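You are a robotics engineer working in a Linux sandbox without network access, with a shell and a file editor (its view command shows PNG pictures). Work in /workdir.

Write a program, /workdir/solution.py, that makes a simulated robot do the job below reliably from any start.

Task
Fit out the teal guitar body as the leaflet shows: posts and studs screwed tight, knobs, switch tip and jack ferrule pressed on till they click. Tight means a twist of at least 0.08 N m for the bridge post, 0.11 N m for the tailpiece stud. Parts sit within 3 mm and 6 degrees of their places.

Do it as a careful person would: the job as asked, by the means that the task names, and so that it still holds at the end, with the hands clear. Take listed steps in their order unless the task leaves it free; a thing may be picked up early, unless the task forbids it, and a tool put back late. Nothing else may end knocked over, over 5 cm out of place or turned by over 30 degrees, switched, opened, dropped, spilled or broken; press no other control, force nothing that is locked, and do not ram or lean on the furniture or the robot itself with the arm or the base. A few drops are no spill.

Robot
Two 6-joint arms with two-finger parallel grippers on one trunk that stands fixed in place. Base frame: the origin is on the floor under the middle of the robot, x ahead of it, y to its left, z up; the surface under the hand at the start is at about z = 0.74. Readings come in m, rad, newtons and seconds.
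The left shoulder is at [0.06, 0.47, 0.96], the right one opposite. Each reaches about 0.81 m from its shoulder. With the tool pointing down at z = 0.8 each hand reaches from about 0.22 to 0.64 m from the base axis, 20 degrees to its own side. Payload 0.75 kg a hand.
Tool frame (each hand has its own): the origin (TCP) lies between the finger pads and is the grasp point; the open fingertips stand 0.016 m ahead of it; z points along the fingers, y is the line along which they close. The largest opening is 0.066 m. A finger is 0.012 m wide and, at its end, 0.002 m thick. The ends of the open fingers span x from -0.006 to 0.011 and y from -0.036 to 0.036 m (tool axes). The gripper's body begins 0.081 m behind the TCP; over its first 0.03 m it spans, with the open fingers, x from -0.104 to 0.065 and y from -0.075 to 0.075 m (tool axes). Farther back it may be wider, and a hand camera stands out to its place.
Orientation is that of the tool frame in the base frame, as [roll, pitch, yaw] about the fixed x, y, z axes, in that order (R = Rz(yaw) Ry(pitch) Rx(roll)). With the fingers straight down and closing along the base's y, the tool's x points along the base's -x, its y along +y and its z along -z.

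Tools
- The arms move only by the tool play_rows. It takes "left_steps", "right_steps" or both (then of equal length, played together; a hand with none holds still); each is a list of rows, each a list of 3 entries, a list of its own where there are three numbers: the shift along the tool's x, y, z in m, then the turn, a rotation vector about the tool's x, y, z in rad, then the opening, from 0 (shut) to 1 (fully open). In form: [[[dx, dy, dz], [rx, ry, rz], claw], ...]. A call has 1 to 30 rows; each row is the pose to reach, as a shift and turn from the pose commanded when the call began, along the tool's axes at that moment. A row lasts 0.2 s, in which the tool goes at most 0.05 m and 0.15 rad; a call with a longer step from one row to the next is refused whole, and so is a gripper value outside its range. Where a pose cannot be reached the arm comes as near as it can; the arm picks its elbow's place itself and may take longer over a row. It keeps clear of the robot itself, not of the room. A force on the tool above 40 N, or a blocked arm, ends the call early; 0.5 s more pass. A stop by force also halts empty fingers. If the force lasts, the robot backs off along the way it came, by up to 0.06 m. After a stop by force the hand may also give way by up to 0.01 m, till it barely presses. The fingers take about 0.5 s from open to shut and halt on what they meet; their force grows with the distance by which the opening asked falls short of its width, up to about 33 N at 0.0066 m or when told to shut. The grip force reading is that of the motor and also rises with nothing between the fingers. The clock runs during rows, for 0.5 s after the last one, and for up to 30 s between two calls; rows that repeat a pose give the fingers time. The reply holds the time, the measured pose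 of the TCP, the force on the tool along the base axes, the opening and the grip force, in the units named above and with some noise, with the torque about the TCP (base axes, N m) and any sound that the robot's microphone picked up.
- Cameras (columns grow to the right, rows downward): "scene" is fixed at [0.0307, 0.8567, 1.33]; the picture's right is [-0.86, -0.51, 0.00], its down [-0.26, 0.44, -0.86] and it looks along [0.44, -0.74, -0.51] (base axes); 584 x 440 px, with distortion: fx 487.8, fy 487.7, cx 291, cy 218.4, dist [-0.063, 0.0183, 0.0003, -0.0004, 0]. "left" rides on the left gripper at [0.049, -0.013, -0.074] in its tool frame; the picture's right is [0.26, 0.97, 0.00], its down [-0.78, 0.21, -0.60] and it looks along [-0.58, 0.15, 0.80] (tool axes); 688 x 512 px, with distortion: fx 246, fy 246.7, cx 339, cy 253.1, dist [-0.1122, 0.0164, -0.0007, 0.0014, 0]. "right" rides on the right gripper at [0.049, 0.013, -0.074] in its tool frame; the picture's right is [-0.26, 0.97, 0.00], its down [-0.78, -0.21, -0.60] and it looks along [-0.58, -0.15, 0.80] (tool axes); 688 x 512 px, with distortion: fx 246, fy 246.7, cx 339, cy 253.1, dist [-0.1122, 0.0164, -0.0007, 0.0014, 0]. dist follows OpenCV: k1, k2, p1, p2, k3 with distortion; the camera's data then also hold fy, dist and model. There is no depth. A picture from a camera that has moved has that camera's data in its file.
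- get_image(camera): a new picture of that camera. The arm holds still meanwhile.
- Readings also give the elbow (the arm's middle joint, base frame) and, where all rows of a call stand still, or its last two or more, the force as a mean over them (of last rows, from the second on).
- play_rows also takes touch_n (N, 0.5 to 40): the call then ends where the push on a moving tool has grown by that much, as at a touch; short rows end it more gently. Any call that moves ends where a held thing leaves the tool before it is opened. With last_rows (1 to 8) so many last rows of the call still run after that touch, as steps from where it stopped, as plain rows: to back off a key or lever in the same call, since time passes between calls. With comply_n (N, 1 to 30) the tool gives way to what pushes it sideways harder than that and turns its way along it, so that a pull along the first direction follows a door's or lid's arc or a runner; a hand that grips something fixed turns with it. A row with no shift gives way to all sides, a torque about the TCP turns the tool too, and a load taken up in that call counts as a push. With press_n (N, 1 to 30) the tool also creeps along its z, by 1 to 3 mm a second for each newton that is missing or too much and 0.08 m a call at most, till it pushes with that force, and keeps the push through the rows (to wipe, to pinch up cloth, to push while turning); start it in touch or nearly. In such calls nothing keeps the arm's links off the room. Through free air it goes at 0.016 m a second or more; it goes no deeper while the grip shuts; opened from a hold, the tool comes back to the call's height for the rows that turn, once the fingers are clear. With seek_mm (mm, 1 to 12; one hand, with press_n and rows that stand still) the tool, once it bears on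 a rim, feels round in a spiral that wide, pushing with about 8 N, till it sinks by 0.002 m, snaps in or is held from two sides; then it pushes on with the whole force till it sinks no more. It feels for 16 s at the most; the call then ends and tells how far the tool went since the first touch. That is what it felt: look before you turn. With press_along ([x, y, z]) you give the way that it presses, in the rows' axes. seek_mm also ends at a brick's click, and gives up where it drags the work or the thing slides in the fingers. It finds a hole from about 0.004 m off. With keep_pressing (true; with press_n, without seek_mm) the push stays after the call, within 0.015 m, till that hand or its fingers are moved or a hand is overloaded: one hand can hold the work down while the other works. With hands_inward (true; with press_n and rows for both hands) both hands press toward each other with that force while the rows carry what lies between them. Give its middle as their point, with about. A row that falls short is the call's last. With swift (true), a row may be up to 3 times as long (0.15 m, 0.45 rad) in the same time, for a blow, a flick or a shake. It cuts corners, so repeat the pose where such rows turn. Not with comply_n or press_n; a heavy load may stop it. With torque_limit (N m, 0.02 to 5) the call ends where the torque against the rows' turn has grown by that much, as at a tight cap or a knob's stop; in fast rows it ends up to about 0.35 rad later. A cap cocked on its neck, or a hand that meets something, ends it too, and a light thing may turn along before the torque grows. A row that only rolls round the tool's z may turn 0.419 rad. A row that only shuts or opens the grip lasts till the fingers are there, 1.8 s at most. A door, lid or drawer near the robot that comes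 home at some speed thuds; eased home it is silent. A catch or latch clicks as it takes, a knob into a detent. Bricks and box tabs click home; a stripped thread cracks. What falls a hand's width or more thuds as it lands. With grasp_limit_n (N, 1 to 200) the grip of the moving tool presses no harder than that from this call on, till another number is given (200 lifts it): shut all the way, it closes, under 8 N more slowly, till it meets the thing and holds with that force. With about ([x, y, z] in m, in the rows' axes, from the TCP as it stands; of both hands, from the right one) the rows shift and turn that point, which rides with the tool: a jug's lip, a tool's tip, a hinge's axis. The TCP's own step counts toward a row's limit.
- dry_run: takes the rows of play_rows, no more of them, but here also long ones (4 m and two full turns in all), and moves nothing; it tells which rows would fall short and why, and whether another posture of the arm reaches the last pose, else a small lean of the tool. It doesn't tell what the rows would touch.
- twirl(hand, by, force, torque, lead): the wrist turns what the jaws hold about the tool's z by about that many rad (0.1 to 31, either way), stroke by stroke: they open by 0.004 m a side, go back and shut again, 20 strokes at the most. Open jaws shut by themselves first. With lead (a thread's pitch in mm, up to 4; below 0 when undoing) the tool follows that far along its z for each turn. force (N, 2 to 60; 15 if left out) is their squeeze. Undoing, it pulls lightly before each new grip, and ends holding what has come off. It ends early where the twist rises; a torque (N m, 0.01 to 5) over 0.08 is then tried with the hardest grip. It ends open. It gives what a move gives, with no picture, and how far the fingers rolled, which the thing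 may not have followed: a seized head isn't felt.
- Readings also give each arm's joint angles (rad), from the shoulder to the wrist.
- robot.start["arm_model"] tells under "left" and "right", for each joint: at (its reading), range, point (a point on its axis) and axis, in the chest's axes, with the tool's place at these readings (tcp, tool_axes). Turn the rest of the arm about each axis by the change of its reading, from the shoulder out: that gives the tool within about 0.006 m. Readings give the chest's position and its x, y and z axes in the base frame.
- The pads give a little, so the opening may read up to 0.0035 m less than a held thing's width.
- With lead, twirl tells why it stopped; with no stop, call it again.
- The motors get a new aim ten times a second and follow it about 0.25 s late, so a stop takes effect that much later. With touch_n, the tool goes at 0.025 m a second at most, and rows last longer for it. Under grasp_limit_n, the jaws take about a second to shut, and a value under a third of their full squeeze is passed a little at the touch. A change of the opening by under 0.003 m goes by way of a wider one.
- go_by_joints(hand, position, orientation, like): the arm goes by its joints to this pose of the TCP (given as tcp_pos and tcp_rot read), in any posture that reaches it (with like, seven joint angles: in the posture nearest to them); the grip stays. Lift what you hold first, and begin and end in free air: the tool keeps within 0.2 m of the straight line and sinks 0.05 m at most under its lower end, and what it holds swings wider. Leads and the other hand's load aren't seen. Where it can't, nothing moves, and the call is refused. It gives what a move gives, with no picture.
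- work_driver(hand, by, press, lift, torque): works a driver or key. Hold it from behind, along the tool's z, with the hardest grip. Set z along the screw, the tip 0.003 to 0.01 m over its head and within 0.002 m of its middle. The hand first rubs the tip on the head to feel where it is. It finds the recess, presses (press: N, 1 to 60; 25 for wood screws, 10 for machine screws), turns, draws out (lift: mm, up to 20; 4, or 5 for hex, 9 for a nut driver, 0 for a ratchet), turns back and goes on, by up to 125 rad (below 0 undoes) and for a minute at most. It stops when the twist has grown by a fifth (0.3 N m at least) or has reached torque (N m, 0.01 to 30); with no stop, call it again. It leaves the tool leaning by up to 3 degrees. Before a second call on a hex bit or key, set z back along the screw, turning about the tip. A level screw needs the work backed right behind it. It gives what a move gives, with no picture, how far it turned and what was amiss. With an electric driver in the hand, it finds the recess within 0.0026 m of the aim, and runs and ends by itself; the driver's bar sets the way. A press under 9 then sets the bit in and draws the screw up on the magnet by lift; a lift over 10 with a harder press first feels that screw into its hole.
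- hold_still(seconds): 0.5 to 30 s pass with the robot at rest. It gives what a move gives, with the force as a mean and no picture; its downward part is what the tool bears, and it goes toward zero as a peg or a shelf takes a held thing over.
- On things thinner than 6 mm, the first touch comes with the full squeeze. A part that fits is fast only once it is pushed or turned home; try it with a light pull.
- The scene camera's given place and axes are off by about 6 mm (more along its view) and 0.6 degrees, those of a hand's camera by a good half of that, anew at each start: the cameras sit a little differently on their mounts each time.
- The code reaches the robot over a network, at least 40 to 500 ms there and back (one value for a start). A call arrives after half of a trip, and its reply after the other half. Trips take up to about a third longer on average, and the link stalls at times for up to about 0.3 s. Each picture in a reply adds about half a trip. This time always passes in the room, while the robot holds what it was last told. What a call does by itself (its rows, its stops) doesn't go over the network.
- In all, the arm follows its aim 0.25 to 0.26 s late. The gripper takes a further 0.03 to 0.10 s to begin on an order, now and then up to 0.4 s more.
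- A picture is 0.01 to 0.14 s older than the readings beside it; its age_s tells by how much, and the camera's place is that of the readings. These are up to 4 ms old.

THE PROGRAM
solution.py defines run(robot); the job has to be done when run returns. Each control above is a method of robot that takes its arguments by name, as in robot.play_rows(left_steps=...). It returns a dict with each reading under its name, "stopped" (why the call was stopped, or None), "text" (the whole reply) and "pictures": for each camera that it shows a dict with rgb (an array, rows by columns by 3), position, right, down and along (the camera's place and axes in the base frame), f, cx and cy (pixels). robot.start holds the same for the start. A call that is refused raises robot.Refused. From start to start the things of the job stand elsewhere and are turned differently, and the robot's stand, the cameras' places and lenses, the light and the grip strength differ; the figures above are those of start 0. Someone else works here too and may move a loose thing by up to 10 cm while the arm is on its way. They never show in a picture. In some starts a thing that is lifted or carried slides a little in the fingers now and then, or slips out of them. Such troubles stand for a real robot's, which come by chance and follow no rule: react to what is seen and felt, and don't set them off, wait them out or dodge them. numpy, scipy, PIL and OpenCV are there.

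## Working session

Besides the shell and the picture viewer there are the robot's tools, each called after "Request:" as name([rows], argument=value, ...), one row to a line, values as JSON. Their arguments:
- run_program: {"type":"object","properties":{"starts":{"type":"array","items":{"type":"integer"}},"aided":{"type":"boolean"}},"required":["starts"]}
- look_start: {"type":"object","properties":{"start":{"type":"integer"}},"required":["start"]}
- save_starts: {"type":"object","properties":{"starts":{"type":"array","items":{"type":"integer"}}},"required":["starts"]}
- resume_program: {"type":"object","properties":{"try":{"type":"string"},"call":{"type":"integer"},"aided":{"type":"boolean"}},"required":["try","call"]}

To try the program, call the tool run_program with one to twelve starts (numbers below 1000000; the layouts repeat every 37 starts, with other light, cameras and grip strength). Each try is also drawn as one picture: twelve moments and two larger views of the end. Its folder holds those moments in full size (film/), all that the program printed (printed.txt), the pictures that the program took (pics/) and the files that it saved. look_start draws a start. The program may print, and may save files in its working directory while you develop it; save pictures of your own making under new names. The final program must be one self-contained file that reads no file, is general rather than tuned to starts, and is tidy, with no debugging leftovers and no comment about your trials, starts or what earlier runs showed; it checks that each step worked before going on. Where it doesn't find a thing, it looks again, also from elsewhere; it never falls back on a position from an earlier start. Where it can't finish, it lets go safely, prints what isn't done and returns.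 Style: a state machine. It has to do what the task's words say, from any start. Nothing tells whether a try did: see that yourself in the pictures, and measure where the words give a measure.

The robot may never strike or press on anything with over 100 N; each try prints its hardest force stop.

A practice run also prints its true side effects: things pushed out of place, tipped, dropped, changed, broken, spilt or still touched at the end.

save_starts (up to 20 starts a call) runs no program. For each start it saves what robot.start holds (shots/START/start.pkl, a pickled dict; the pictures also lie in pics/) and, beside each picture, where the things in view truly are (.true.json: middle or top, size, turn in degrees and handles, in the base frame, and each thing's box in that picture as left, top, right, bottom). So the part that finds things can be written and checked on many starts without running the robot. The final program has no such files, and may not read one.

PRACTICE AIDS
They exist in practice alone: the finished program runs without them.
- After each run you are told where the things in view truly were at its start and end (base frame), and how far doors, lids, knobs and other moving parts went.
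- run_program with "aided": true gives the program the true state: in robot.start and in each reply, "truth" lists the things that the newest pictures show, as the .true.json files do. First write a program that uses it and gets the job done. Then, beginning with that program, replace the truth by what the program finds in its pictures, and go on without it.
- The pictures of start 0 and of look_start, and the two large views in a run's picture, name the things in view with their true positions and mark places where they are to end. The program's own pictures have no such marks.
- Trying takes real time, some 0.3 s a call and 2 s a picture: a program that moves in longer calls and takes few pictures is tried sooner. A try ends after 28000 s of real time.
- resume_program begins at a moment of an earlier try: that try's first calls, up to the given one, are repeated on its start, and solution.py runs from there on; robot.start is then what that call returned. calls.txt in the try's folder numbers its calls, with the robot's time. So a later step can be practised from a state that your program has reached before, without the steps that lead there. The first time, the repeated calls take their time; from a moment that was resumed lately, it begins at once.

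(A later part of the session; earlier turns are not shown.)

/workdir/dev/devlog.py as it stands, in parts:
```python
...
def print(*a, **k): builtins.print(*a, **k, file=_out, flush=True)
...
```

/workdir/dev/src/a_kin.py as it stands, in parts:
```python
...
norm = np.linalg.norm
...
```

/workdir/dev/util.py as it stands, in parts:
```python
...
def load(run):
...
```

Request:
run_program(starts=[2,6,8,10,12,13,14,15], aided=true)

```text
start 2: the program ran to its end; ended at 1467 s after 855 calls; force stops 0; side effects: none; picture: runs/022_start2/film.png
truly, at the start (base frame, m): neck pickup middle [0.491, -0.147, 0.752], turned -87.0 degrees; pickup ring middle [0.676, -0.304, 0.744], turned 160.0 degrees; bridge pickup middle [0.318, -0.186, 0.752], turned 123.0 degrees; pickup ring middle [0.583, -0.377, 0.744], turned -161.0 degrees; guitar bridge middle [0.356, -0.299, 0.746], turned -157.0 degrees; tailpiece middle [0.453, -0.271, 0.746], turned 45.0 degrees; white pickguard middle [0.549, 0.48, 0.758], turned -81.0 degrees; switch washer middle [0.465, 0.522, 0.757], turned -81.0 degrees; bridge post middle [0.449, -0.378, 0.754], turned -89.0 degrees; tailpiece stud middle [0.409, -0.385, 0.755], turned 148.0 degrees; bridge post middle [0.629, -0.263, 0.754], turned -65.0 degrees; tailpiece stud middle [0.515, -0.238, 0.749], turned -179.0 degrees; volume knob middle [0.388, 0.44, 0.747], turned 10.0 degrees; volume knob middle [0.292, 0.376, 0.747], turned -10.0 degrees; tone knob middle [0.4, 0.535, 0.747], turned 106.0 degrees; switch tip middle [0.631, 0.432, 0.749], turned -73.0 degrees
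truly, at the end (base frame, m): neck pickup middle [0.462, 0.041, 0.782], turned -90.0 degrees; pickup ring middle [0.461, 0.126, 0.788], turned -90.0 degrees; bridge pickup middle [0.461, 0.126, 0.782], turned 90.0 degrees; pickup ring middle [0.462, 0.041, 0.788], turned 90.0 degrees; guitar bridge middle [0.461, 0.179, 0.798], turned -90.0 degrees; tailpiece middle [0.461, 0.227, 0.79], turned -90.0 degrees; white pickguard middle [0.39, 0.073, 0.785], turned -90.0 degrees; switch washer middle [0.547, -0.009, 0.785], turned -67.0 degrees; bridge post middle [0.425, 0.179, 0.788], turned -30.0 degrees; tailpiece stud middle [0.503, 0.227, 0.788], turned -117.0 degrees; bridge post middle [0.499, 0.179, 0.788], turned 12.0 degrees; tailpiece stud middle [0.421, 0.227, 0.788], turned -145.0 degrees; volume knob middle [0.332, 0.215, 0.794], turned -35.0 degrees; volume knob middle [0.372, 0.185, 0.794], turned -25.0 degrees; tone knob middle [0.376, 0.258, 0.794], turned 60.0 degrees; tone knob middle [0.336, 0.276, 0.794], turned -47.0 degrees
calls 855 pics 110 sim 1467 wall 1328 cpu 143 mem 289 left []

start 6: the program ran to its end; ended at 1871 s after 909 calls; force stops 0; side effects: none; picture: runs/022_start6/film.png
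truly, at the start (base frame, m): neck pickup middle [0.325, -0.259, 0.752], turned -62.0 degrees; pickup ring middle [0.516, -0.469, 0.744], turned 9.0 degrees; bridge pickup middle [0.339, -0.374, 0.752], turned -106.0 degrees; pickup ring middle [0.456, -0.275, 0.744], turned -115.0 degrees; guitar bridge middle [0.426, -0.436, 0.746], turned 12.0 degrees; tailpiece middle [0.719, -0.456, 0.746], turned -63.0 degrees; white pickguard middle [0.569, 0.353, 0.758], turned -90.0 degrees; switch washer middle [0.493, 0.409, 0.757], turned -90.0 degrees; bridge post middle [0.336, -0.45, 0.754], turned 177.0 degrees; bridge post middle [0.652, -0.249, 0.75], turned -84.0 degrees; tailpiece stud middle [0.453, -0.351, 0.755], turned -60.0 degrees; volume knob middle [0.406, 0.305, 0.747], turned 120.0 degrees; volume knob middle [0.514, 0.482, 0.747], turned 2.0 degrees; tone knob middle [0.416, 0.502, 0.747], turned -53.0 degrees; tone knob middle [0.676, 0.427, 0.747], turned -3.0 degrees; switch tip middle [0.387, 0.406, 0.749], turned -71.0 degrees
truly, at the end (base frame, m): neck pickup middle [0.465, -0.064, 0.782], turned -92.0 degrees; pickup ring middle [0.466, -0.063, 0.788], turned 88.0 degrees; bridge pickup middle [0.468, 0.022, 0.782], turned 89.0 degrees; pickup ring middle [0.468, 0.022, 0.788], turned 89.0 degrees; guitar bridge middle [0.468, 0.075, 0.798], turned -91.0 degrees; tailpiece middle [0.47, 0.123, 0.79], turned 89.0 degrees; white pickguard middle [0.394, -0.029, 0.785], turned -91.0 degrees; switch washer middle [0.549, -0.115, 0.785], turned -114.0 degrees; bridge post middle [0.506, 0.074, 0.788], turned -110.0 degrees; bridge post middle [0.432, 0.076, 0.788], turned -116.0 degrees; volume knob middle [0.379, 0.084, 0.794], turned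 105.0 degrees; volume knob middle [0.34, 0.115, 0.794], turned -43.0 degrees; tone knob middle [0.346, 0.176, 0.794], turned -116.0 degrees; tone knob middle [0.386, 0.157, 0.794], turned -49.0 degrees; switch tip middle [0.548, -0.115, 0.799], turned -144.0 degrees; jack ferrule middle [0.422, 0.21, 0.782], turned 79.0 degrees
calls 909 pics 136 sim 1871 wall 1601 cpu 233 mem 292 left []

start 8: the program ran to its end; ended at 1617 s after 939 calls; force stops 0; side effects: none; picture: runs/022_start8/film.png
truly, at the start (base frame, m): neck pickup middle [0.32, -0.287, 0.752], turned 83.0 degrees; pickup ring middle [0.478, -0.294, 0.744], turned -79.0 degrees; bridge pickup middle [0.346, -0.373, 0.752], turned 40.0 degrees; pickup ring middle [0.364, -0.53, 0.744], turned -120.0 degrees; guitar bridge middle [0.344, -0.443, 0.746], turned -83.0 degrees; tailpiece middle [0.625, -0.539, 0.746], turned -37.0 degrees; white pickguard middle [0.573, 0.325, 0.758], turned -90.0 degrees; switch washer middle [0.498, 0.38, 0.757], turned -90.0 degrees; bridge post middle [0.449, -0.445, 0.754], turned 1.0 degrees; tailpiece stud middle [0.518, -0.508, 0.755], turned 180.0 degrees; bridge post middle [0.513, -0.404, 0.754], turned 34.0 degrees; tailpiece stud middle [0.339, -0.522, 0.757], turned 105.0 degrees; volume knob middle [0.398, 0.297, 0.747], turned 52.0 degrees; volume knob middle [0.418, 0.359, 0.747], turned -102.0 degrees; tone knob middle [0.544, 0.457, 0.747], turned -20.0 degrees; tone knob middle [0.316, 0.393, 0.747], turned 114.0 degrees
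truly, at the end (base frame, m): neck pickup middle [0.462, -0.111, 0.782], turned 90.0 degrees; pickup ring middle [0.461, -0.025, 0.788], turned 91.0 degrees; bridge pickup middle [0.461, -0.025, 0.782], turned -89.0 degrees; pickup ring middle [0.462, -0.111, 0.788], turned -89.0 degrees; guitar bridge middle [0.461, 0.028, 0.798], turned 91.0 degrees; tailpiece middle [0.461, 0.076, 0.79], turned 90.0 degrees; white pickguard middle [0.39, -0.078, 0.785], turned -89.0 degrees; switch washer middle [0.548, -0.159, 0.785], turned -37.0 degrees; bridge post middle [0.424, 0.028, 0.788], turned -13.0 degrees; tailpiece stud middle [0.502, 0.076, 0.788], turned -88.0 degrees; tailpiece stud middle [0.42, 0.076, 0.788], turned -43.0 degrees; volume knob middle [0.371, 0.034, 0.794], turned 14.0 degrees; volume knob middle [0.331, 0.064, 0.794], turned -144.0 degrees; tone knob middle [0.336, 0.125, 0.794], turned -64.0 degrees; tone knob middle [0.376, 0.107, 0.794], turned 86.0 degrees; switch tip middle [0.547, -0.159, 0.8], turned -29.0 degrees
calls 939 pics 119 sim 1617 wall 1481 cpu 202 mem 289 left []

start 10: the program ran to its end; ended at 1586 s after 802 calls; force stops 0; side effects: none; picture: runs/022_start10/film.png
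truly, at the start (base frame, m): neck pickup middle [0.443, -0.263, 0.752], turned -84.0 degrees; pickup ring middle [0.705, -0.275, 0.744], turned 175.0 degrees; bridge pickup middle [0.702, -0.38, 0.752], turned -173.0 degrees; pickup ring middle [0.444, -0.366, 0.744], turned -110.0 degrees; guitar bridge middle [0.417, -0.471, 0.746], turned 148.0 degrees; tailpiece middle [0.535, -0.464, 0.746], turned -109.0 degrees; white pickguard middle [0.562, 0.348, 0.758], turned -88.0 degrees; switch washer middle [0.484, 0.4, 0.757], turned -88.0 degrees; bridge post middle [0.342, -0.332, 0.754], turned 78.0 degrees; tailpiece stud middle [0.519, -0.278, 0.755], turned 154.0 degrees; bridge post middle [0.356, -0.374, 0.754], turned -132.0 degrees; tailpiece stud middle [0.334, -0.238, 0.755], turned -63.0 degrees; volume knob middle [0.407, 0.356, 0.747], turned -74.0 degrees; volume knob middle [0.262, 0.072, 0.747], turned -131.0 degrees; tone knob middle [0.657, 0.348, 0.747], turned -125.0 degrees; tone knob middle [0.712, 0.281, 0.747], turned -21.0 degrees
truly, at the end (base frame, m): neck pickup middle [0.462, -0.06, 0.782], turned -89.0 degrees; pickup ring middle [0.463, 0.025, 0.788], turned -90.0 degrees; bridge pickup middle [0.463, 0.026, 0.782], turned 90.0 degrees; pickup ring middle [0.463, -0.059, 0.788], turned -89.0 degrees; guitar bridge middle [0.462, 0.079, 0.798], turned -90.0 degrees; tailpiece middle [0.461, 0.127, 0.79], turned 90.0 degrees; white pickguard middle [0.39, -0.028, 0.785], turned -90.0 degrees; switch washer middle [0.547, -0.109, 0.785], turned -83.0 degrees; bridge post middle [0.499, 0.079, 0.788], turned 113.0 degrees; tailpiece stud middle [0.42, 0.126, 0.788], turned -129.0 degrees; bridge post middle [0.425, 0.079,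 0.788], turned -13.0 degrees; tailpiece stud middle [0.502, 0.127, 0.788], turned 75.0 degrees; volume knob middle [0.331, 0.115, 0.794], turned -109.0 degrees; volume knob middle [0.372, 0.085, 0.794], turned -101.0 degrees; tone knob middle [0.376, 0.158, 0.794], turned -155.0 degrees; tone knob middle [0.336, 0.176, 0.794], turned 159.0 degrees
calls 802 pics 104 sim 1585 wall 1374 cpu 118 mem 292 left []

start 12: the program ran to its end; ended at 1566 s after 807 calls; force stops 0; side effects: none; picture: runs/022_start12/film.png
truly, at the start (base frame, m): neck pickup middle [0.295, -0.138, 0.752], turned -89.0 degrees; pickup ring middle [0.441, -0.21, 0.744], turned 93.0 degrees; bridge pickup middle [0.317, -0.274, 0.752], turned 130.0 degrees; pickup ring middle [0.548, -0.356, 0.744], turned -85.0 degrees; guitar bridge middle [0.235, -0.243, 0.746], turned -156.0 degrees; tailpiece middle [0.434, -0.313, 0.746], turned -86.0 degrees; white pickguard middle [0.552, 0.487, 0.758], turned -90.0 degrees; switch washer middle [0.477, 0.542, 0.757], turned -90.0 degrees; bridge post middle [0.391, -0.429, 0.754], turned 44.0 degrees; tailpiece stud middle [0.429, -0.148, 0.755], turned 35.0 degrees; bridge post middle [0.462, -0.271, 0.754], turned 128.0 degrees; tailpiece stud middle [0.364, -0.154, 0.755], turned -98.0 degrees; volume knob middle [0.337, 0.439, 0.747], turned 172.0 degrees; volume knob middle [0.247, 0.42, 0.747], turned 44.0 degrees; tone knob middle [0.366, 0.632, 0.747], turned 95.0 degrees; tone knob middle [0.341, 0.496, 0.747], turned -74.0 degrees
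truly, at the end (base frame, m): neck pickup middle [0.412, 0.043, 0.782], turned 91.0 degrees; pickup ring middle [0.41, 0.128, 0.788], turned -89.0 degrees; bridge pickup middle [0.409, 0.128, 0.782], turned 91.0 degrees; pickup ring middle [0.412, 0.044, 0.788], turned 91.0 degrees; guitar bridge middle [0.409, 0.181, 0.798], turned -89.0 degrees; white pickguard middle [0.338, 0.074, 0.785], turned -89.0 degrees; switch washer middle [0.496, -0.007, 0.785], turned 153.0 degrees; bridge post middle [0.373, 0.18, 0.788], turned 119.0 degrees; bridge post middle [0.447, 0.181, 0.788], turned -168.0 degrees; tailpiece stud middle [0.368, 0.228, 0.788], turned -50.0 degrees; volume knob middle [0.279, 0.216, 0.794], turned 126.0 degrees; volume knob middle [0.319, 0.187, 0.794], turned 15.0 degrees; tone knob middle [0.284, 0.277, 0.794], turned 20.0 degrees; tone knob middle [0.324, 0.26, 0.794], turned -120.0 degrees; switch tip middle [0.495, -0.007, 0.8], turned 163.0 degrees; jack ferrule middle [0.358, 0.314, 0.782], turned -95.0 degrees
calls 807 pics 106 sim 1566 wall 1381 cpu 138 mem 289 left []

start 13: the program ran to its end; ended at 2090 s after 1096 calls; force stops 0; side effects: none; picture: runs/022_start13/film.png
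truly, at the start (base frame, m): neck pickup middle [0.366, -0.264, 0.752], turned -15.0 degrees; pickup ring middle [0.472, -0.259, 0.744], turned -82.0 degrees; bridge pickup middle [0.698, -0.411, 0.752], turned 110.0 degrees; pickup ring middle [0.478, -0.336, 0.744], turned -84.0 degrees; guitar bridge middle [0.356, -0.398, 0.746], turned -93.0 degrees; tailpiece middle [0.437, -0.458, 0.746], turned -87.0 degrees; white pickguard middle [0.586, 0.414, 0.758], turned -94.0 degrees; switch washer middle [0.514, 0.475, 0.757], turned -94.0 degrees; bridge post middle [0.508, -0.362, 0.754], turned -104.0 degrees; tailpiece stud middle [0.296, -0.262, 0.755], turned -43.0 degrees; bridge post middle [0.374, -0.351, 0.754], turned 8.0 degrees; tailpiece stud middle [0.274, -0.316, 0.755], turned -139.0 degrees; volume knob middle [0.335, 0.411, 0.747], turned 96.0 degrees; volume knob middle [0.388, 0.312, 0.747], turned -70.0 degrees; tone knob middle [0.279, 0.281, 0.747], turned -45.0 degrees; tone knob middle [0.413, 0.385, 0.747], turned 75.0 degrees
truly, at the end (base frame, m): neck pickup middle [0.463, -0.059, 0.782], turned -90.0 degrees; pickup ring middle [0.462, 0.026, 0.788], turned 90.0 degrees; bridge pickup middle [0.462, 0.026, 0.782], turned 90.0 degrees; pickup ring middle [0.464, -0.058, 0.788], turned -90.0 degrees; guitar bridge middle [0.462, 0.079, 0.798], turned 90.0 degrees; tailpiece middle [0.462, 0.126, 0.79], turned 90.0 degrees; white pickguard middle [0.391, -0.027, 0.785], turned -90.0 degrees; switch washer middle [0.547, -0.109, 0.785], turned -131.0 degrees; bridge post middle [0.499, 0.079, 0.788], turned -89.0 degrees; tailpiece stud middle [0.503, 0.127, 0.788], turned -36.0 degrees; bridge post middle [0.425, 0.079, 0.788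], turned -36.0 degrees; tailpiece stud middle [0.421, 0.127, 0.788], turned -59.0 degrees; volume knob middle [0.332, 0.115, 0.794], turned 51.0 degrees; volume knob middle [0.372, 0.086, 0.794], turned -84.0 degrees; tone knob middle [0.377, 0.159, 0.794], turned -46.0 degrees; tone knob middle [0.337, 0.176, 0.794], turned 68.0 degrees
calls 1096 pics 171 sim 2090 wall 1945 cpu 446 mem 289 left []

start 14: the program ran to its end; ended at 2957 s after 1412 calls; force stops 0; side effects: none; picture: runs/022_start14/film.png
truly, at the start (base frame, m): neck pickup middle [0.283, -0.388, 0.752], turned -173.0 degrees; pickup ring middle [0.493, -0.418, 0.744], turned -147.0 degrees; bridge pickup middle [0.382, -0.335, 0.752], turned 97.0 degrees; pickup ring middle [0.689, -0.533, 0.744], turned 156.0 degrees; guitar bridge middle [0.734, -0.334, 0.746], turned 55.0 degrees; tailpiece middle [0.483, -0.58, 0.746], turned -142.0 degrees; white pickguard middle [0.572, 0.251, 0.758], turned -95.0 degrees; switch washer middle [0.502, 0.314, 0.757], turned -95.0 degrees; bridge post middle [0.387, -0.459, 0.754], turned -127.0 degrees; tailpiece stud middle [0.697, -0.398, 0.755], turned -158.0 degrees; bridge post middle [0.344, -0.523, 0.754], turned -9.0 degrees; tailpiece stud middle [0.556, -0.529, 0.755], turned -7.0 degrees; volume knob middle [0.409, 0.243, 0.747], turned -119.0 degrees; volume knob middle [0.654, 0.186, 0.747], turned -177.0 degrees; tone knob middle [0.295, 0.281, 0.747], turned 13.0 degrees; tone knob middle [0.32, 0.426, 0.747], turned -47.0 degrees
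truly, at the end (base frame, m): neck pickup middle [0.468, -0.163, 0.782], turned 93.0 degrees; pickup ring middle [0.464, -0.078, 0.788], turned -87.0 degrees; bridge pickup middle [0.464, -0.078, 0.782], turned 93.0 degrees; pickup ring middle [0.468, -0.163, 0.788], turned 93.0 degrees; guitar bridge middle [0.461, -0.025, 0.798], turned 93.0 degrees; tailpiece middle [0.461, 0.009, 0.79], turned 112.0 degrees; white pickguard middle [0.394, -0.134, 0.785], turned -87.0 degrees; switch washer middle [0.554, -0.208, 0.785], turned 162.0 degrees; bridge post middle [0.498, -0.023, 0.788], turned -168.0 degrees; tailpiece stud middle [0.5, 0.025, 0.788], turned -140.0 degrees; bridge post middle [0.424, -0.027, 0.788], turned 10.0 degrees; tailpiece stud middle [0.418, 0.021, 0.788], turned -103.0 degrees; volume knob middle [0.409, 0.243, 0.747], turned -119.0 degrees; volume knob middle [0.332, 0.067, 0.793], turned 177.0 degrees; tone knob middle [0.372, 0.051, 0.794], turned 1.0 degrees; tone knob middle [0.32, 0.426, 0.747], turned -47.0 degrees
calls 1412 pics 156 sim 2957 wall 2433 cpu 356 mem 289 left [15, 16, 17]

start 15: the program ran to its end; ended at 1510 s after 826 calls; force stops 0; side effects: none; picture: runs/022_start15/film.png
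truly, at the start (base frame, m): neck pickup middle [0.328, -0.149, 0.752], turned -53.0 degrees; pickup ring middle [0.437, -0.149, 0.744], turned -70.0 degrees; bridge pickup middle [0.429, -0.333, 0.752], turned -74.0 degrees; pickup ring middle [0.478, -0.258, 0.744], turned -80.0 degrees; guitar bridge middle [0.532, -0.352, 0.746], turned 179.0 degrees; tailpiece middle [0.339, -0.246, 0.746], turned -103.0 degrees; white pickguard middle [0.573, 0.475, 0.758], turned -90.0 degrees; switch washer middle [0.498, 0.53, 0.757], turned -90.0 degrees; bridge post middle [0.346, -0.31, 0.754], turned -83.0 degrees; tailpiece stud middle [0.346, -0.37, 0.755], turned 112.0 degrees; bridge post middle [0.515, -0.181, 0.754], turned 141.0 degrees; tailpiece stud middle [0.484, -0.429, 0.755], turned -13.0 degrees; volume knob middle [0.372, 0.383, 0.747], turned 61.0 degrees; volume knob middle [0.304, 0.437, 0.747], turned 91.0 degrees; tone knob middle [0.375, 0.431, 0.747], turned 2.0 degrees; tone knob middle [0.366, 0.499, 0.747], turned 30.0 degrees
truly, at the end (base frame, m): neck pickup middle [0.462, 0.04, 0.782], turned 90.0 degrees; pickup ring middle [0.461, 0.127, 0.788], turned 90.0 degrees; bridge pickup middle [0.462, 0.126, 0.782], turned -90.0 degrees; pickup ring middle [0.462, 0.041, 0.788], turned 90.0 degrees; guitar bridge middle [0.463, 0.179, 0.798], turned -90.0 degrees; tailpiece middle [0.462, 0.227, 0.79], turned -90.0 degrees; white pickguard middle [0.391, 0.073, 0.785], turned -90.0 degrees; switch washer middle [0.547, -0.009, 0.785], turned -64.0 degrees; bridge post middle [0.426, 0.179, 0.788], turned -50.0 degrees; tailpiece stud middle [0.503, 0.227, 0.788], turned -151.0 degrees; bridge post middle [0.5, 0.179, 0.788], turned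 -53.0 degrees; tailpiece stud middle [0.421, 0.227, 0.788], turned 65.0 degrees; volume knob middle [0.373, 0.186, 0.794], turned 32.0 degrees; volume knob middle [0.332, 0.215, 0.794], turned 47.0 degrees; tone knob middle [0.377, 0.259, 0.794], turned -27.0 degrees; tone knob middle [0.337, 0.276, 0.794], turned 0.0 degrees
calls 826 pics 116 sim 1510 wall 1379 cpu 146 mem 289 left []
```

```bash
cd /workdir/dev; python3 s.py 022_start14; python3 s.py 022_start13
```

```text
== 022_start14
survey -knob body [456.6 -23.7 785. -90.1]
0 #46 R12> I V78,79,
1 #62 R0> I(stir4) V83,83,
0 #81 R V72,75, R! 24.1 T!0.30 T0.59! 26.3 T!0.29 V87,88,
1 #172 R! 26.2 T!0.17 T!0.11 V80,83,
2 #225 R20> I V77,77,
3 #250 R24>>(cal2.1) I V86,88,
4 #272 R12> I V68,72,
3 #293 R {SLIP#360} V83,82, R! 40.2 T0.59! 42.0 T0.60! 45.0 T0.60! 48.4 T0.60! 51.5 T0.59 V(cal2.5)78,77, R! 60.4 T0.58! {#652 row 9 (left hand): the arm was blocked (hand on something outside);M} 68.1 T0.59! 70.2 T!0.24 T!0.36 V59,67,69,
4 #682 R(cal4.6) V23,51,34,49,30,43, S#701 SC:e12/0.74t89=t92 L88(c35.8)~ S#757 SC:e11/0.71t89=t91 L88(c30.7)t88 D S#803 SC:e12/0.75t87=t90 L48> I V87,88,
4 #851 R(cal1.9)! 38.6 T0.59! 39.4 T!0.16 T!0.15 V84,85,
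5 #909 R23f? D R8(f27) S#929 SC:e24/0.70t23=t30 R8> I V78,78,
6 #985 R0(f13) S#988 SC:e18/0.63t1=t0 R0> I V71,71,
7 #1041 R4> I(stir6)>> I(stir4) V76,77,
8 #1075 R0> I V83,83,
9 #1095 R12f D R4>> I V81,81,
10 #1136 L28> I V77,76,
11 #1160 L0> Ip* V87,89,
12 #1180 L0f D R4> I V92,92,
13 #1218 L0f D R4> I*p V57,67,
14 #1256 L4> I*p V84,84,
15 #1275 S#1275 S#1292 S#1309 SC:e19/0.91t0 L20> Ip V95,95, PUSH V92,92, PUSH V92,92, PUSH V92,93, PUSH V92,92, | The black knob is in its place but could not be made fast. W | calls 1412 pics 156 sim 2957 wall 2433 cpu 356 mem 289 left [15, 16, 17]
== 022_start13
survey -ferrule -tip -stud body [456.2 75. 785. -89.1]
0 #46 R0f(cal4.4)f D L4(cal5.9)>(cal1.8)> I V83,84,
1 #86 R20(cal2.3)>(cal3.3)> I V74,78,
0 #109 R(cal2.8)! 26.8 T0.58! 27.4 T!0.05 T!0.10 V89,89,
1 #188 R! 26.1 T0.58! 26.8 T!0.08 T!0.08 V91,92,
2 #234 R0f D L4> I V81,82,
3 #275 R0f D L0> I V79,81,
4 #310 S#310(cal1.9) S#329 S#346 S#363 S#380 SC:e10/0.73t1=t0 R0ff D L0> I V76,76,
3 #447 R! 41.9 T!0.23 T!0.24 V92,93,
4 #504 R! 38.9 T!0.07 T!0.02 V90,91,
5 #558 R0(f00) S#562 SC:e27/0.74t0=t0 R4f D L0> I V78,81,
6 #625 R20> {SLIP#635} S#636 SC:e18/0.60t2=t0 R24> I V79,79,
7 #684 R4> I V64,68,
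8 #702 R20> I V88,88,
9 #722 R4>> I V81,81,
10 #743 L4> I V78,79,
11 #765 S#765 S#782 S#799 S#816 S#833 S#850 SC:e12/0.72t1 L12> I*(stir5)p V89,89,
12 #901 L0f D R12>> I V89,89,
13 #948 S#948 SC:e7/0.70t1 L0f D R8> I*p V72,75,
14 #1017 L4> I*p V83,84,
15 #1037 L0> I*(stir4)p V87,87,
16 #1059 L0> I*p V93,93,
17 #1076 L4> Ip* V95,95, W | calls 1096 pics 171 sim 2090 wall 1945 cpu 446 mem 289 left []
```

View /workdir/runs/022_start14/film.png

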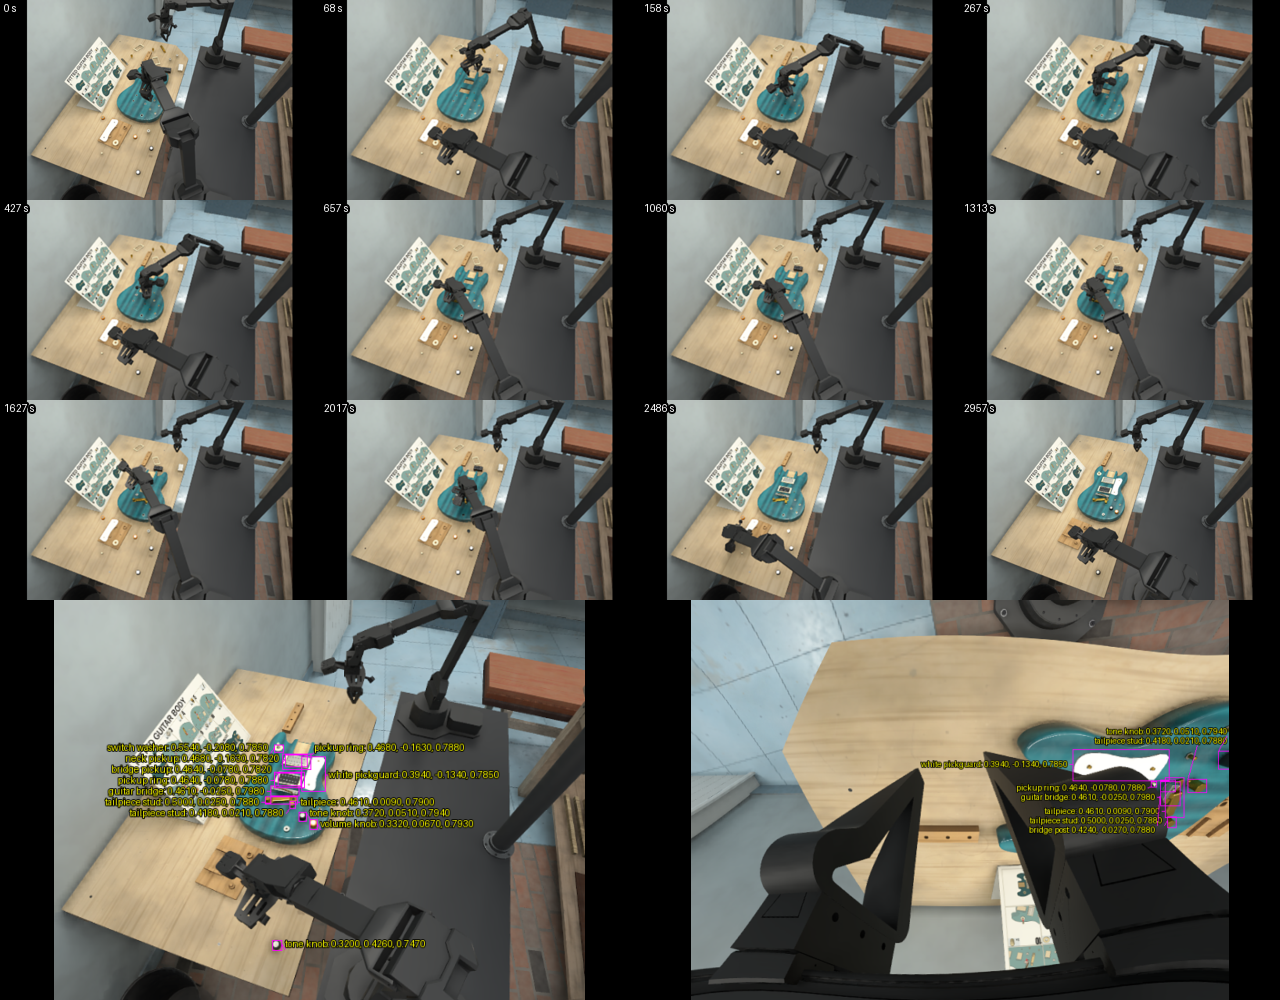

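```bash
cd /workdir/dev; cat r.sh; bash r.sh 022_start14 250 420 | cut -c1-170 | head -170
```

```text
#!/bin/bash
# r.sh run from to [grep -v pattern] : compact out.txt without sinks
grep -v "${4:-sink\|RUN_DOWN}" /workdir/runs/$1/out.txt | sed -E 's/  */ /g; s/\[ /[/g; s/ \]/]/g; s/(True|False) \[[^]]*\] tip/\1/; s/ tilt 0//; s/play_rows: stopped in //; s/the torque grew by the amount asked//; s/True//' | sed -n "$2,$3p" | cut -c1-150
 !#360 row 4 (left hand): the held thing left the tool;M
 roll#361 1.50 False [3.4 -1.7 11.9] lvl -7.0 gap 0.0 lag -0.5 T 0.02 Fz 1 yaw 7 foot 777
 VERIFY #363 t761
 cal#365 [-0. 0.3 0.1]
 fit#365 0.83 [0.2 -0.2 -0.5 -0.1 0.1 -0.]
 fit#365 0.82 [0.3 -0.6 -1.1 -0.5 0.3 -0.]
 REACH_SCREW #365 t763
 travel#366 [-1.2 0.2 -2.5] gap 25.0
 cal#367 [0.1 -0.2 -0.1]
 settled#374 
 roll#376 1.60  [-3.4 -5. 1.5] lvl -7.0 gap 15.8 lag 3.9 T 0.02 Fz 0 yaw -75 foot 777
 roll#377 -1.61  [0. -1.1 2.2] lvl -7.3 gap 24.8 lag -2.2 T -0.02 Fz 0 yaw -75 foot 777
 settled#378 
 roll#380 1.60  [-3.4 -3.8 -1.5] lvl -7.3 gap 16.1 lag 6.1 T 0.03 Fz 0 yaw -165 foot 777
 roll#381 -1.60  [0.7 -0.5 -0.4] lvl -7.6 gap 25.1 lag -5.5 T 0.01 Fz 0 yaw -165 foot 777
 roll#382 1.60  [-3.1 -4.3 -0.5] lvl -7.6 gap 16.0 lag 4.6 T 0.02 Fz 4 yaw 105 foot 776
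 roll#383 -1.60  [0.1 -0.5 -0.3] lvl -7.9 gap 25.0 lag -3.1 T 0.01 Fz 0 yaw 105 foot 776
 roll#384 1.60  [-3.2 -4. -0.9] lvl -7.9 gap 16.0 lag 4.1 T 0.00 Fz 0 yaw 14 foot 776
 roll#385 -1.60  [0.4 -2.1 0.8] lvl -8.2 gap 25.0 lag -8.3 T -0.02 Fz 0 yaw 14 foot 776
 settled#389 
 roll#391 1.60  [-3.1 -5.6 0.2] lvl -8.2 gap 16.0 lag 7.0 T 0.01 Fz 0 yaw -75 foot 776
 roll#392 -1.60  [0.8 -1.7 0.3] lvl -8.6 gap 25.0 lag -4.1 T 0.01 Fz 0 yaw -75 foot 776
 settled#396 
 roll#398 1.60  [-3.2 -5.6 0.8] lvl -8.6 gap 15.8 lag 2.4 T 0.05 Fz 1 yaw -164 foot 775
 roll#399 -1.60  [0.8 -0.7 -0.8] lvl -8.9 gap 25.0 lag -6.2 T 0.01 Fz -1 yaw -164 foot 775
 roll#400 1.60  [-3.1 -4.3 -0.] lvl -8.9 gap 16.0 lag 4.9 T 0.02 Fz 3 yaw 106 foot 775
 roll#401 -1.60  [1.5 -0.6 1.2] lvl -9.2 gap 25.0 lag -4.5 T 0.00 Fz 0 yaw 106 foot 775
 settled#409 
 roll#411 1.60  [-3.2 -5.2 0.2] lvl -9.2 gap 16.0 lag 10.4 T 0.04 Fz 0 yaw 16 foot 775
 roll#412 -1.60  [0.4 -1.5 2.1] lvl -9.5 gap 25.0 lag -4.9 T -0.02 Fz 0 yaw 16 foot 775
 settled#417 
 roll#419 1.60  [-3.3 -5.8 0.6] lvl -9.5 gap 15.8 lag 1.2 T 0.06 Fz 3 yaw -74 foot 774
 roll#420 -1.60  [0.6 -1.8 1.5] lvl -9.8 gap 25.0 lag -6.8 T -0.02 Fz -1 yaw -74 foot 774
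 settled#422 
 roll#424 1.60  [-3.5 -3.9 0.8] lvl -9.8 gap 15.8 lag -0.6 T 0.02 Fz 0 yaw -166 foot 774
 roll#425 -1.60  [0.7 -1.1 3.7] lvl -10.1 gap 25.0 lag -8.6 T -0.03 Fz 0 yaw -166 foot 774
 settled#426 
 roll#428 1.60  [-3.6 -4.3 1.3] lvl -10.1 gap 15.8 lag 4.5 T 0.00 Fz 0 yaw 105 foot 774
 roll#429 -1.60  [0.1 0.2 0.4] lvl -10.5 gap 24.8 lag -8.6 T -0.02 Fz -1 yaw 105 foot 774
 roll#430 1.60  [-3.4 -4.3 2.5] lvl -10.5 gap 15.7 lag 4.4 T 0.03 Fz 0 yaw 16 foot 773
 roll#431 -1.60  [1.1 -0. 4.3] lvl -10.8 gap 24.7 lag -4.5 T -0.03 Fz 0 yaw 16 foot 773
 settled#435 
 roll#437 1.60  [-3.4 -4.4 0.] lvl -10.8 gap 15.8 lag 4.7 T 0.01 Fz 0 yaw -75 foot 773
 roll#438 -1.60  [0.4 -0.9 3.7] lvl -11.1 gap 25.0 lag -7.1 T 0.02 Fz 1 yaw -75 foot 773
 settled#439 
 roll#441 1.60  [-3.4 -5.3 0.3] lvl -11.1 gap 16.0 lag 7.2 T 0.07 Fz 1 yaw -134 foot 773
 roll#442 -1.60  [1. 0.9 -1.1] lvl -11.4 gap 25.0 lag -2.6 T -0.02 Fz 0 yaw -134 foot 773
 settled#445 
 roll#447 1.60  [-3. -5.4 -0.7] lvl -11.4 gap 16.2 lag 14.2 T 0.09 Fz 4 yaw -136 foot 773
 roll#448 -1.60  [1.2 -1.5 0.3] lvl -11.7 gap 25.2 lag 1.1 T 0.05 Fz 0 yaw -136 foot 773
 settled#455 
 !#457 row 15 (left hand): ;M
 roll#458 1.60 False [-2.5 -4.3 -0.5] lvl -11.7 gap 16.0 lag 8.4 T 0.06 Fz 0 yaw -137 foot 773
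 roll#459 -1.28  [0.7 0.5 -3.8] lvl -11.8 gap 25.0 lag -0.4 T -0.01 Fz 0 yaw -137 foot 773
 TIGHTEN #459 t1006
 settled#463 
 roll#465 0.60  [-0.3 -2.8 -1.2] lvl -11.8 gap 15.5 lag 8.1 T 0.06 Fz 4 yaw -141 foot 773
 roll#466 -0.59  [0.8 -1.7 1.] lvl -11.8 gap 25.4 lag -1.6 T 0.01 Fz 0 yaw -141 foot 773
 settled#478 
 !#480 row 15 (left hand): ;M
 roll#481 1.60 False [-2.1 -5.3 -1.3] lvl -11.8 gap 15.8 lag 6.4 T 0.03 Fz 0 yaw -141 foot 773
 roll#482 -1.23  [2.4 -0.8 -0.2] lvl -11.8 gap 24.8 lag -0.8 T 0.03 Fz 0 yaw -141 foot 773
 TIGHTEN #482 t1060
 settled#487 
 roll#489 0.60  [-0.3 -3.1 -0.2] lvl -11.8 gap 15.5 lag 0.8 T 0.02 Fz 1 yaw -143 foot 773
 roll#490 -0.60  [0.1 -0.9 -0.] lvl -11.8 gap 25.4 lag -3.3 T 0.03 Fz 0 yaw -143 foot 773
 roll#491 1.60  [-4.4 -7.4 -0.1] lvl -11.8 gap 16.3 lag 3.0 T -0.03 Fz 0 yaw -143 foot 773
 roll#492 -1.60  [1.6 -0.7 -0.] lvl -11.8 gap 25.3 lag -3.2 T 0.00 Fz 0 yaw -143 foot 773
 settled#504 
 !#506 row 10 (left hand): ;M
 roll#507 1.60 False [-0.5 -4.1 -0.8] lvl -11.8 gap 15.6 lag 4.2 T 0.05 Fz 1 yaw -143 foot 773
 roll#508 -0.74  [-0.3 -2.2 0.6] lvl -11.8 gap 24.6 lag -8.3 T -0.02 Fz 2 yaw -143 foot 773
 TIGHTEN #508 t1118
 settled#511 
 roll#513 0.60  [0.7 -4.1 2.] lvl -11.8 gap 15.4 lag 3.6 T 0.06 Fz 1 yaw -144 foot 773
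 roll#514 -0.60  [-0.6 -1. -1.5] lvl -11.8 gap 25.3 lag -8.4 T -0.01 Fz -1 yaw -144 foot 773
 settled#517 
 roll#519 1.60  [-4.7 -7.8 1.5] lvl -11.8 gap 16.1 lag 1.3 T 0.02 Fz 0 yaw -144 foot 773
 roll#520 -1.60  [1.4 -0.6 -1.] lvl -11.8 gap 25.1 lag -6.3 T 0.00 Fz -1 yaw -144 foot 773
 settled#524 
 !#526 row 15 (left hand): ;M
 roll#527 1.60 False [-2.9 -5.9 -0.8] lvl -11.8 gap 16.0 lag 5.7 T 0.03 Fz -1 yaw -144 foot 773
 roll#528 -1.29  [1.1 -0.4 -3.2] lvl -11.8 gap 25.0 lag -4.7 T 0.01 Fz 0 yaw -144 foot 773
 TIGHTEN #528 t1171
 settled#533 
 roll#535 0.60  [-0.2 -3.9 0.6] lvl -11.8 gap 15.4 lag 2.7 T 0.04 Fz 2 yaw -145 foot 773
 roll#536 -0.60  [0.7 -1.9 2.8] lvl -11.8 gap 25.4 lag -3.4 T -0.02 Fz 1 yaw -145 foot 773
 settled#537 
 roll#539 1.60  [-4.8 -5.2 -0.8] lvl -11.8 gap 16.3 lag 5.6 T 0.10 Fz 1 yaw -145 foot 773
 roll#540 -1.60  [0.2 1.1 -3.3] lvl -11.8 gap 25.3 lag -2.7 T 0.02 Fz 0 yaw -145 foot 773
 settled#544 
 !#546 row 11 (left hand): ;M
 roll#547 1.60 False [-1.8 -4.7 -0.5] lvl -11.8 gap 15.7 lag 7.7 T 0.10 Fz 6 yaw -145 foot 773
 roll#548 -0.87  [0.1 -3.3 2.] lvl -11.8 gap 24.7 lag -2.5 T -0.02 Fz 0 yaw -145 foot 773
 TIGHTEN #548 t1224
 settled#560 
 roll#562 0.60  [4.2 -6.8 3.6] lvl -11.8 gap 14.0 lag 16.8 T 0.17 Fz 0 yaw -145 foot 773
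 roll#563 -0.59  [1.9 -1.6 1.6] lvl -11.8 gap 25.0 lag -2.9 T -0.01 Fz 0 yaw -145 foot 773
 settled#565 
 roll#567 1.60  [-5.7 -7.3 1.9] lvl -11.8 gap 16.0 lag 2.0 T 0.10 Fz 3 yaw -145 foot 773
 roll#568 -1.60  [-0.6 -1.7 3.5] lvl -11.8 gap 25.0 lag -2.3 T 0.00 Fz 0 yaw -145 foot 773
 VERIFY #570 t1274
 cal#572 [2.5 0.3 0.]
 fit#572 0.78 [0.1 -0.1 -0.2 0.1 0.5 0.]
 fit#572 0.77 [-0.2 -0.1 -0.4 0. 1.4 0.]
 REACH_SCREW #572 t1276
 travel#573 [-1.7 0.1 -3.1] gap 25.0
 cal#574 [-0.3 -0.1 0.1]
 settled#578 
 roll#580 1.90  [-4.4 -7.2 1.3] lvl -11.8 gap 16.0 lag 9.5 T 0.06 Fz 5 yaw -145 foot 773
 roll#581 -1.90  [-1.1 -2.8 0.4] lvl -11.8 gap 25.0 lag -8.1 T -0.05 Fz 0 yaw -145 foot 773
 settled#585 
 roll#587 1.90  [-4.2 -6.5 2.1] lvl -11.8 gap 15.8 lag 7.9 T 0.08 Fz 0 yaw -145 foot 773
 roll#588 -1.90  [2. -1.2 3.5] lvl -11.8 gap 25.0 lag 1.3 T 0.01 Fz 0 yaw -145 foot 773
 settled#593 
 roll#595 1.90  [-4. -6.7 0.3] lvl -11.8 gap 16.1 lag 13.6 T 0.08 Fz 0 yaw -145 foot 773
 roll#596 -1.90  [1.7 -1.2 -1.1] lvl -11.8 gap 25.1 lag -5.6 T 0.01 Fz 0 yaw -145 foot 773
 settled#605 
 !#607 row 12 (left hand): ;M
 roll#608 1.90 False [-1.2 -3.5 -2.8] lvl -11.8 gap 15.7 lag 3.3 T 0.02 Fz 3 yaw -145 foot 773
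 roll#611 -0.96  [0.6 -0.1 7.5] lvl -11.8 gap 24.7 lag -7.9 T 0.01 Fz -1 yaw -145 foot 773
 TIGHTEN #611 t1366
 settled#616 
 roll#618 0.60  [-0. -2.9 1.7] lvl -11.8 gap 15.7 lag 18.3 T 0.09 Fz 0 yaw -146 foot 773
 roll#619 -0.58  [-0.9 -1.1 -1.4] lvl -11.8 gap 24.7 lag -2.8 T -0.02 Fz 0 yaw -146 foot 773
 settled#621 
 roll#623 1.90  [-4.9 -6.9 0.7] lvl -11.8 gap 16.1 lag 12.3 T 0.10 Fz 0 yaw -146 foot 773
 roll#624 -1.89  [1. -0.9 1.9] lvl -11.8 gap 25.0 lag -4.5 T -0.03 Fz 0 yaw -146 foot 773
 settled#628 
 roll#630 1.90  [-5.3 -6.7 1.6] lvl -11.8 gap 16.0 lag 1.8 T 0.03 Fz 0 yaw -146 foot 773
 roll#631 -1.91  [-1.3 -2.9 0.1] lvl -11.8 gap 25.0 lag -6.7 T 0.00 Fz 0 yaw -146 foot 773
 settled#637 
 roll#639 1.90  [-4.9 -7.8 1.6] lvl -11.8 gap 15.8 lag 4.8 T 0.06 Fz 1 yaw -146 foot 773
 roll#640 -1.90  [1. -2.3 1.2] lvl -11.8 gap 25.0 lag -8.2 T 0.03 Fz 0 yaw -146 foot 773
 settled#648 
 !#650 row 17 (left hand): ;M
 roll#651 1.90 False [-2.8 -5.2 -1.6] lvl -11.8 gap 16.0 lag 6.3 T 0.11 Fz 1 yaw -146 foot 773
 !#652 row 9 (left hand): the arm was blocked (hand on something outside);M
 roll#653 -1.48 False [-1.4 -1.7 -1.3] lvl -11.8 gap 25.0 lag -3.8 T 0.01 Fz 0 yaw -119 foot 773
 TIGHTEN #653 t1474
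 settled#656 
 roll#658 0.60  [-1.2 -4.7 2.] lvl -11.8 gap 15.6 lag 5.8 T 0.03 Fz 0 yaw -138 foot 773
 roll#659 -0.59  [0. -0.1 1.] lvl -11.8 gap 24.6 lag -4.9 T -0.01 Fz 1 yaw -138 foot 773
 !#660 row 17 (left hand): ;M
 roll#661 1.90 False [-4.8 -6.7 0.6] lvl -11.8 gap 16.1 lag 1.8 T 0.04 Fz 5 yaw -139 foot 773
 roll#662 -1.50  [-0.5 0.7 -1.3] lvl -11.8 gap 25.1 lag -0.5 T 0.00 Fz -1 yaw -139 foot 773
 TIGHTEN #662 t1505
 settled#671 
 !#673 row 13 (left hand): ;M
 roll#674 0.60 False [2.2 -3. 1.3] lvl -11.8 gap 15.5 lag -3.6 T -0.03 Fz 0 yaw -139 foot 773
 roll#675 -0.24  [0.5 -0.9 -0.2] lvl -11.8 gap 24.5 lag -10.2 T -0.04 Fz 0 yaw -139 foot 773
 TIGHTEN #675 t1531
 !#676 row 18 (left hand): ;M
 roll#677 0.60 False [-0.2 -3.6 0.3] lvl -11.8 gap 15.7 lag -7.2 T -0.01 Fz 0 yaw -140 foot 773
 roll#678 -0.36  [0.7 -1.7 -0.2] lvl -11.8 gap 24.7 lag -4.6 T 0.03 Fz 0 yaw -140 foot 773
 VERIFY #680 t1544
 fit#682 0.59 [0.4 -2.6 -0.3 -0. 0.2 1.8]
 fit#682 0.67 [-1.8 -1. -1.4 0.1 0. 0.]
 fit#682 0.69 [-2.4 -1.1 -0.7 -0.1 0.8 0.]
STEP 4 tailpiece stud #682 t1545
 REACH_SCREW #682 t1545
 travel#683 [-0.8 0.1 0.1] gap 24.7
 fit#684 0.89 [-1. -3.3 0.1 -0.1 0. 2.2]
 cal#684 [2.9 4.6 -0.1]
 settled#687 
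 roll#689 5.40  [0.6 -0.1 -0.6] lvl -4.0 gap 0.0 lag 2.4 T -0.02 Fz 0 yaw 15 tilt 92 foot 782
 VERIFY #691 t1566
 cal#693 [-0.1 -0.3 -0.1]
 fit#693 0.23 [-0. -1.3 0.1 0.5 -0. 0.4]
 fit#693 0.51 [-3.2 -0.8 -8.9 5.9 9.2 11.1]
```

```bash
cd /workdir/dev; cat > t8.py <<'EOF'
# tighten statistics: t8.py runs
import sys,glob,pickle,numpy as np
from scipy.spatial.transform import Rotation
for pat in sys.argv[1:]:
  for d in sorted(glob.glob('/workdir/runs/'+pat)):
    try: L=pickle.load(open(d+'/log.pkl','rb'))
    except Exception: continue
    print(d[14:]); last=None; o=''
    for i,l in enumerate(L):
        a=l['args']
        if 'torque_limit' not in a: continue
        h='left' if 'left_steps' in a else 'right'; r=l['reply']; p=np.array(r[h+'_tcp_pos'])
        T=[t for t in r.get('truth') or [] if t['name'] in('bridge post','tailpiece stud') and np.linalg.norm(np.array(t['centre'][:2])-p[:2])<.028]
        R=Rotation.from_euler('xyz',r[h+'_tcp_rot']).as_matrix()
        if last is None or np.linalg.norm(last-p)>.03:
            if o: print(o)
            o='  %s %s lean%d:'%(T[0]['name'][-4:] if T else '?',h[0],np.degrees(np.arccos(-R[2,2]))); y0=None
        last=p
        if a['grasp_limit_n']>13 or r['stopped']:
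            y=T[0]['yaw'] if T else np.nan
            if a['grasp_limit_n']>16: o+=' [%d%s%s F%d]'%(a['torque_limit']*100+.5,'!' if r['stopped'] else ' ','%+.0f'%((y0-y+180)%360-180) if y0 is not None else '',r[h+'_grip_force'])
            else: o+=' r%s%s'%('!' if r['stopped'] else '','%+.0f'%((y0-y+180)%360-180) if y0 is not None else '')
            y0=y
        elif T: y0=T[0]['yaw']
    print(o)
EOF
python3 t8.py '022*' '021*'
```

```text
022_start10
  post l lean1: r+164 r!+5 [13!+6 F22] [13!+0 F21]
  post l lean2: r!+132 [13!+7 F20] [13!+3 F18]
  stud l lean2: r!+136 [16!+6 F32] [16!+2 F32]
  stud l lean2: r!+111 [16!+3 F33] [16!+1 F33]
022_start12
  post l lean2: r+129 r!+1 [13!+0 F21] [13!+0 F21]
  post l lean3: r+133 r!+0 [13 +8 F20] r!-1 [12!+0 F18] [12!+0 F18]
  stud l lean2: r!+124 [16!+3 F32] [16!+1 F32]
  stud l lean2: r+133 r!+0 [16!+4 F33] [16!+1 F33]
022_start13
  post l lean3: r+163 r!+50 [13 +5 F20] r!+0 [12!+1 F19] [12!+2 F20]
  post l lean3: r+165 r!+11 [13 +9 F19] r!+1 [12!+1 F22] [12!+0 F22]
  stud l lean3: r+163 r+55 r!+0 [16!+3 F32] [16!+1 F33]
  stud l lean3: r+141 r!+0 [16!+5 F32] [16!+0 F32]
022_start14
  post r lean12: r+121 r!+30 [13!+10 F23] [13 +0 F23] r!+0 [12!+0 F22]
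  post r lean2: r+163 r!+20 [13!+9 F21] [13!+1 F21]
  stud l lean12: r!+45 r+82 r+90 r+90 r+91 r+89 r+89 r+90 r+90 r+90 r+92 r+89 r+89 r+91 r+59 r+2 r!+1 [16 +4 F27] r!+0 [15 +2 F26] r+0 r!+0 [14 +1 F27] r+0 r!+0 [13 +1 F27] r+0 r!+0 [13 +0 F27] r+0 r+0 r+0 r+0 r!+0 [16 +1 F27] r+0 r+0 r+0 r!+0 [15 -8 F26] r!+1 [14!+0 F27] [14!+1 F27]
  stud l lean2: r!+143 [16 +11 F27] r!+0 [15!+0 F27] [15!+0 F27]
022_start15
  post l lean4: r+156 r!+6 [13 +6 F19] r!+0 [12!+0 F22] [12!+0 F21]
  post l lean4: r!+146 [13!+2 F19] [13!+2 F20]
  stud l lean4: r+114 r!+0 [16!+3 F32] [16!+2 F32]
  stud l lean4: r+128 r!+1 [16!+2 F33] [16!+1 F33]
022_start2
  post l lean3: r+136 r!+0 [13 +7 F19] r!+0 [12!+2 F19] [12!+0 F22]
  post l lean4: r+148 r!+2 [13 +7 F19] r!+0 [12 +0 F19] r!+0 [11!+0 F19] [11!+0 F19]
  stud l lean4: r!+129 [16!+4 F33] [16!+1 F33]
  stud l lean3: r+151 r!+0 [16!+2 F32] [16!+2 F32]
022_start6
  post l lean2: r!-83 r+162 r+165 r+150 r!+69 [13!+8 F22] [13!+0 F22]
  post l lean1: r+164 r!+3 [13!+13 F21] [13!+2 F22]
  stud l lean1: r+157 r!+3 r!+0 [16!+3 F32] [16!+2 F31]
  stud l lean1: r+143 r!+1 [16!+3 F32] [16!+1 F32]
022_start8
  post l lean10: r+79 r+72 r+60 r!+7 [13!+6 F24] [13!+1 F24]
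  post l lean4: r!+154 [13!+8 F24] [13!+1 F24]
  stud l lean4: r!+152 [16 +5 F24] r!+0 [15!+1 F23] [15!+0 F24]
  stud l lean4: r!+116 [16!+4 F24] [16!+0 F24]
021_start0
  post l lean1: r!+152 [13!+5 F19] [13!+1 F22]
  post l lean1: r!+135 [13!+6 F18] [13!+4 F22]
  stud l lean0: r!+120 [16!+3 F33] [16!+0 F32]
  stud l lean1: r!+118 [16!+3 F33] [16!+0 F32]
021_start10
  post l lean2: r!+139 [13!+6 F19] [13!+0 F21]
  post l lean2: r!+117 [13!+10 F19] [13!+0 F20]
021_start11
  post l lean0: r!+135 [13!+15 F23] [13!+0 F23]
  post l lean1: r+147 r!+0 [13!+10 F23] [13!+2 F22]
  stud l lean1: r!+135 [16!+4 F22] [16 +2 F23] r!+0 [15!+1 F22]
  stud l lean1: r+117 r!+0 [16!+2 F22] [16 +2 F23] r!+0 [15!+1 F22]
021_start5
  post l lean1: r!+120 [13!+9 F19] [13!+0 F19]
  post l lean1: r!+126 [13!+5 F22] [13!+0 F20]
  stud l lean1: r!+106 [16!+4 F32] [16!+1 F33]
  stud l lean1: r!+127 [16!+7 F32] [16!+1 F32]
021_start7
  post l lean1: r+160 r!+23 [13!+10 F19] [13!+2 F18]
  post l lean1: r!+135 [13!+4 F19] [13!+2 F21]
  stud l lean0: r+130 r!+0 [16!+3 F32] [16!+1 F32]
  stud l lean0: r+131 r!+0 [16!+2 F33] [16!+0 F33]
021_start9
  post l lean2: r!+121 [13!+9 F22] [13!+0 F22]
  post l lean2: r!+128 [13!+1 F23] [13!+2 F23]
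  stud l lean2: r+113 r!+0 [16!+2 F29] [16!+1 F30]
  stud l lean2: r+116 r!+1 [16!+2 F30] [16!+1 F29]
```

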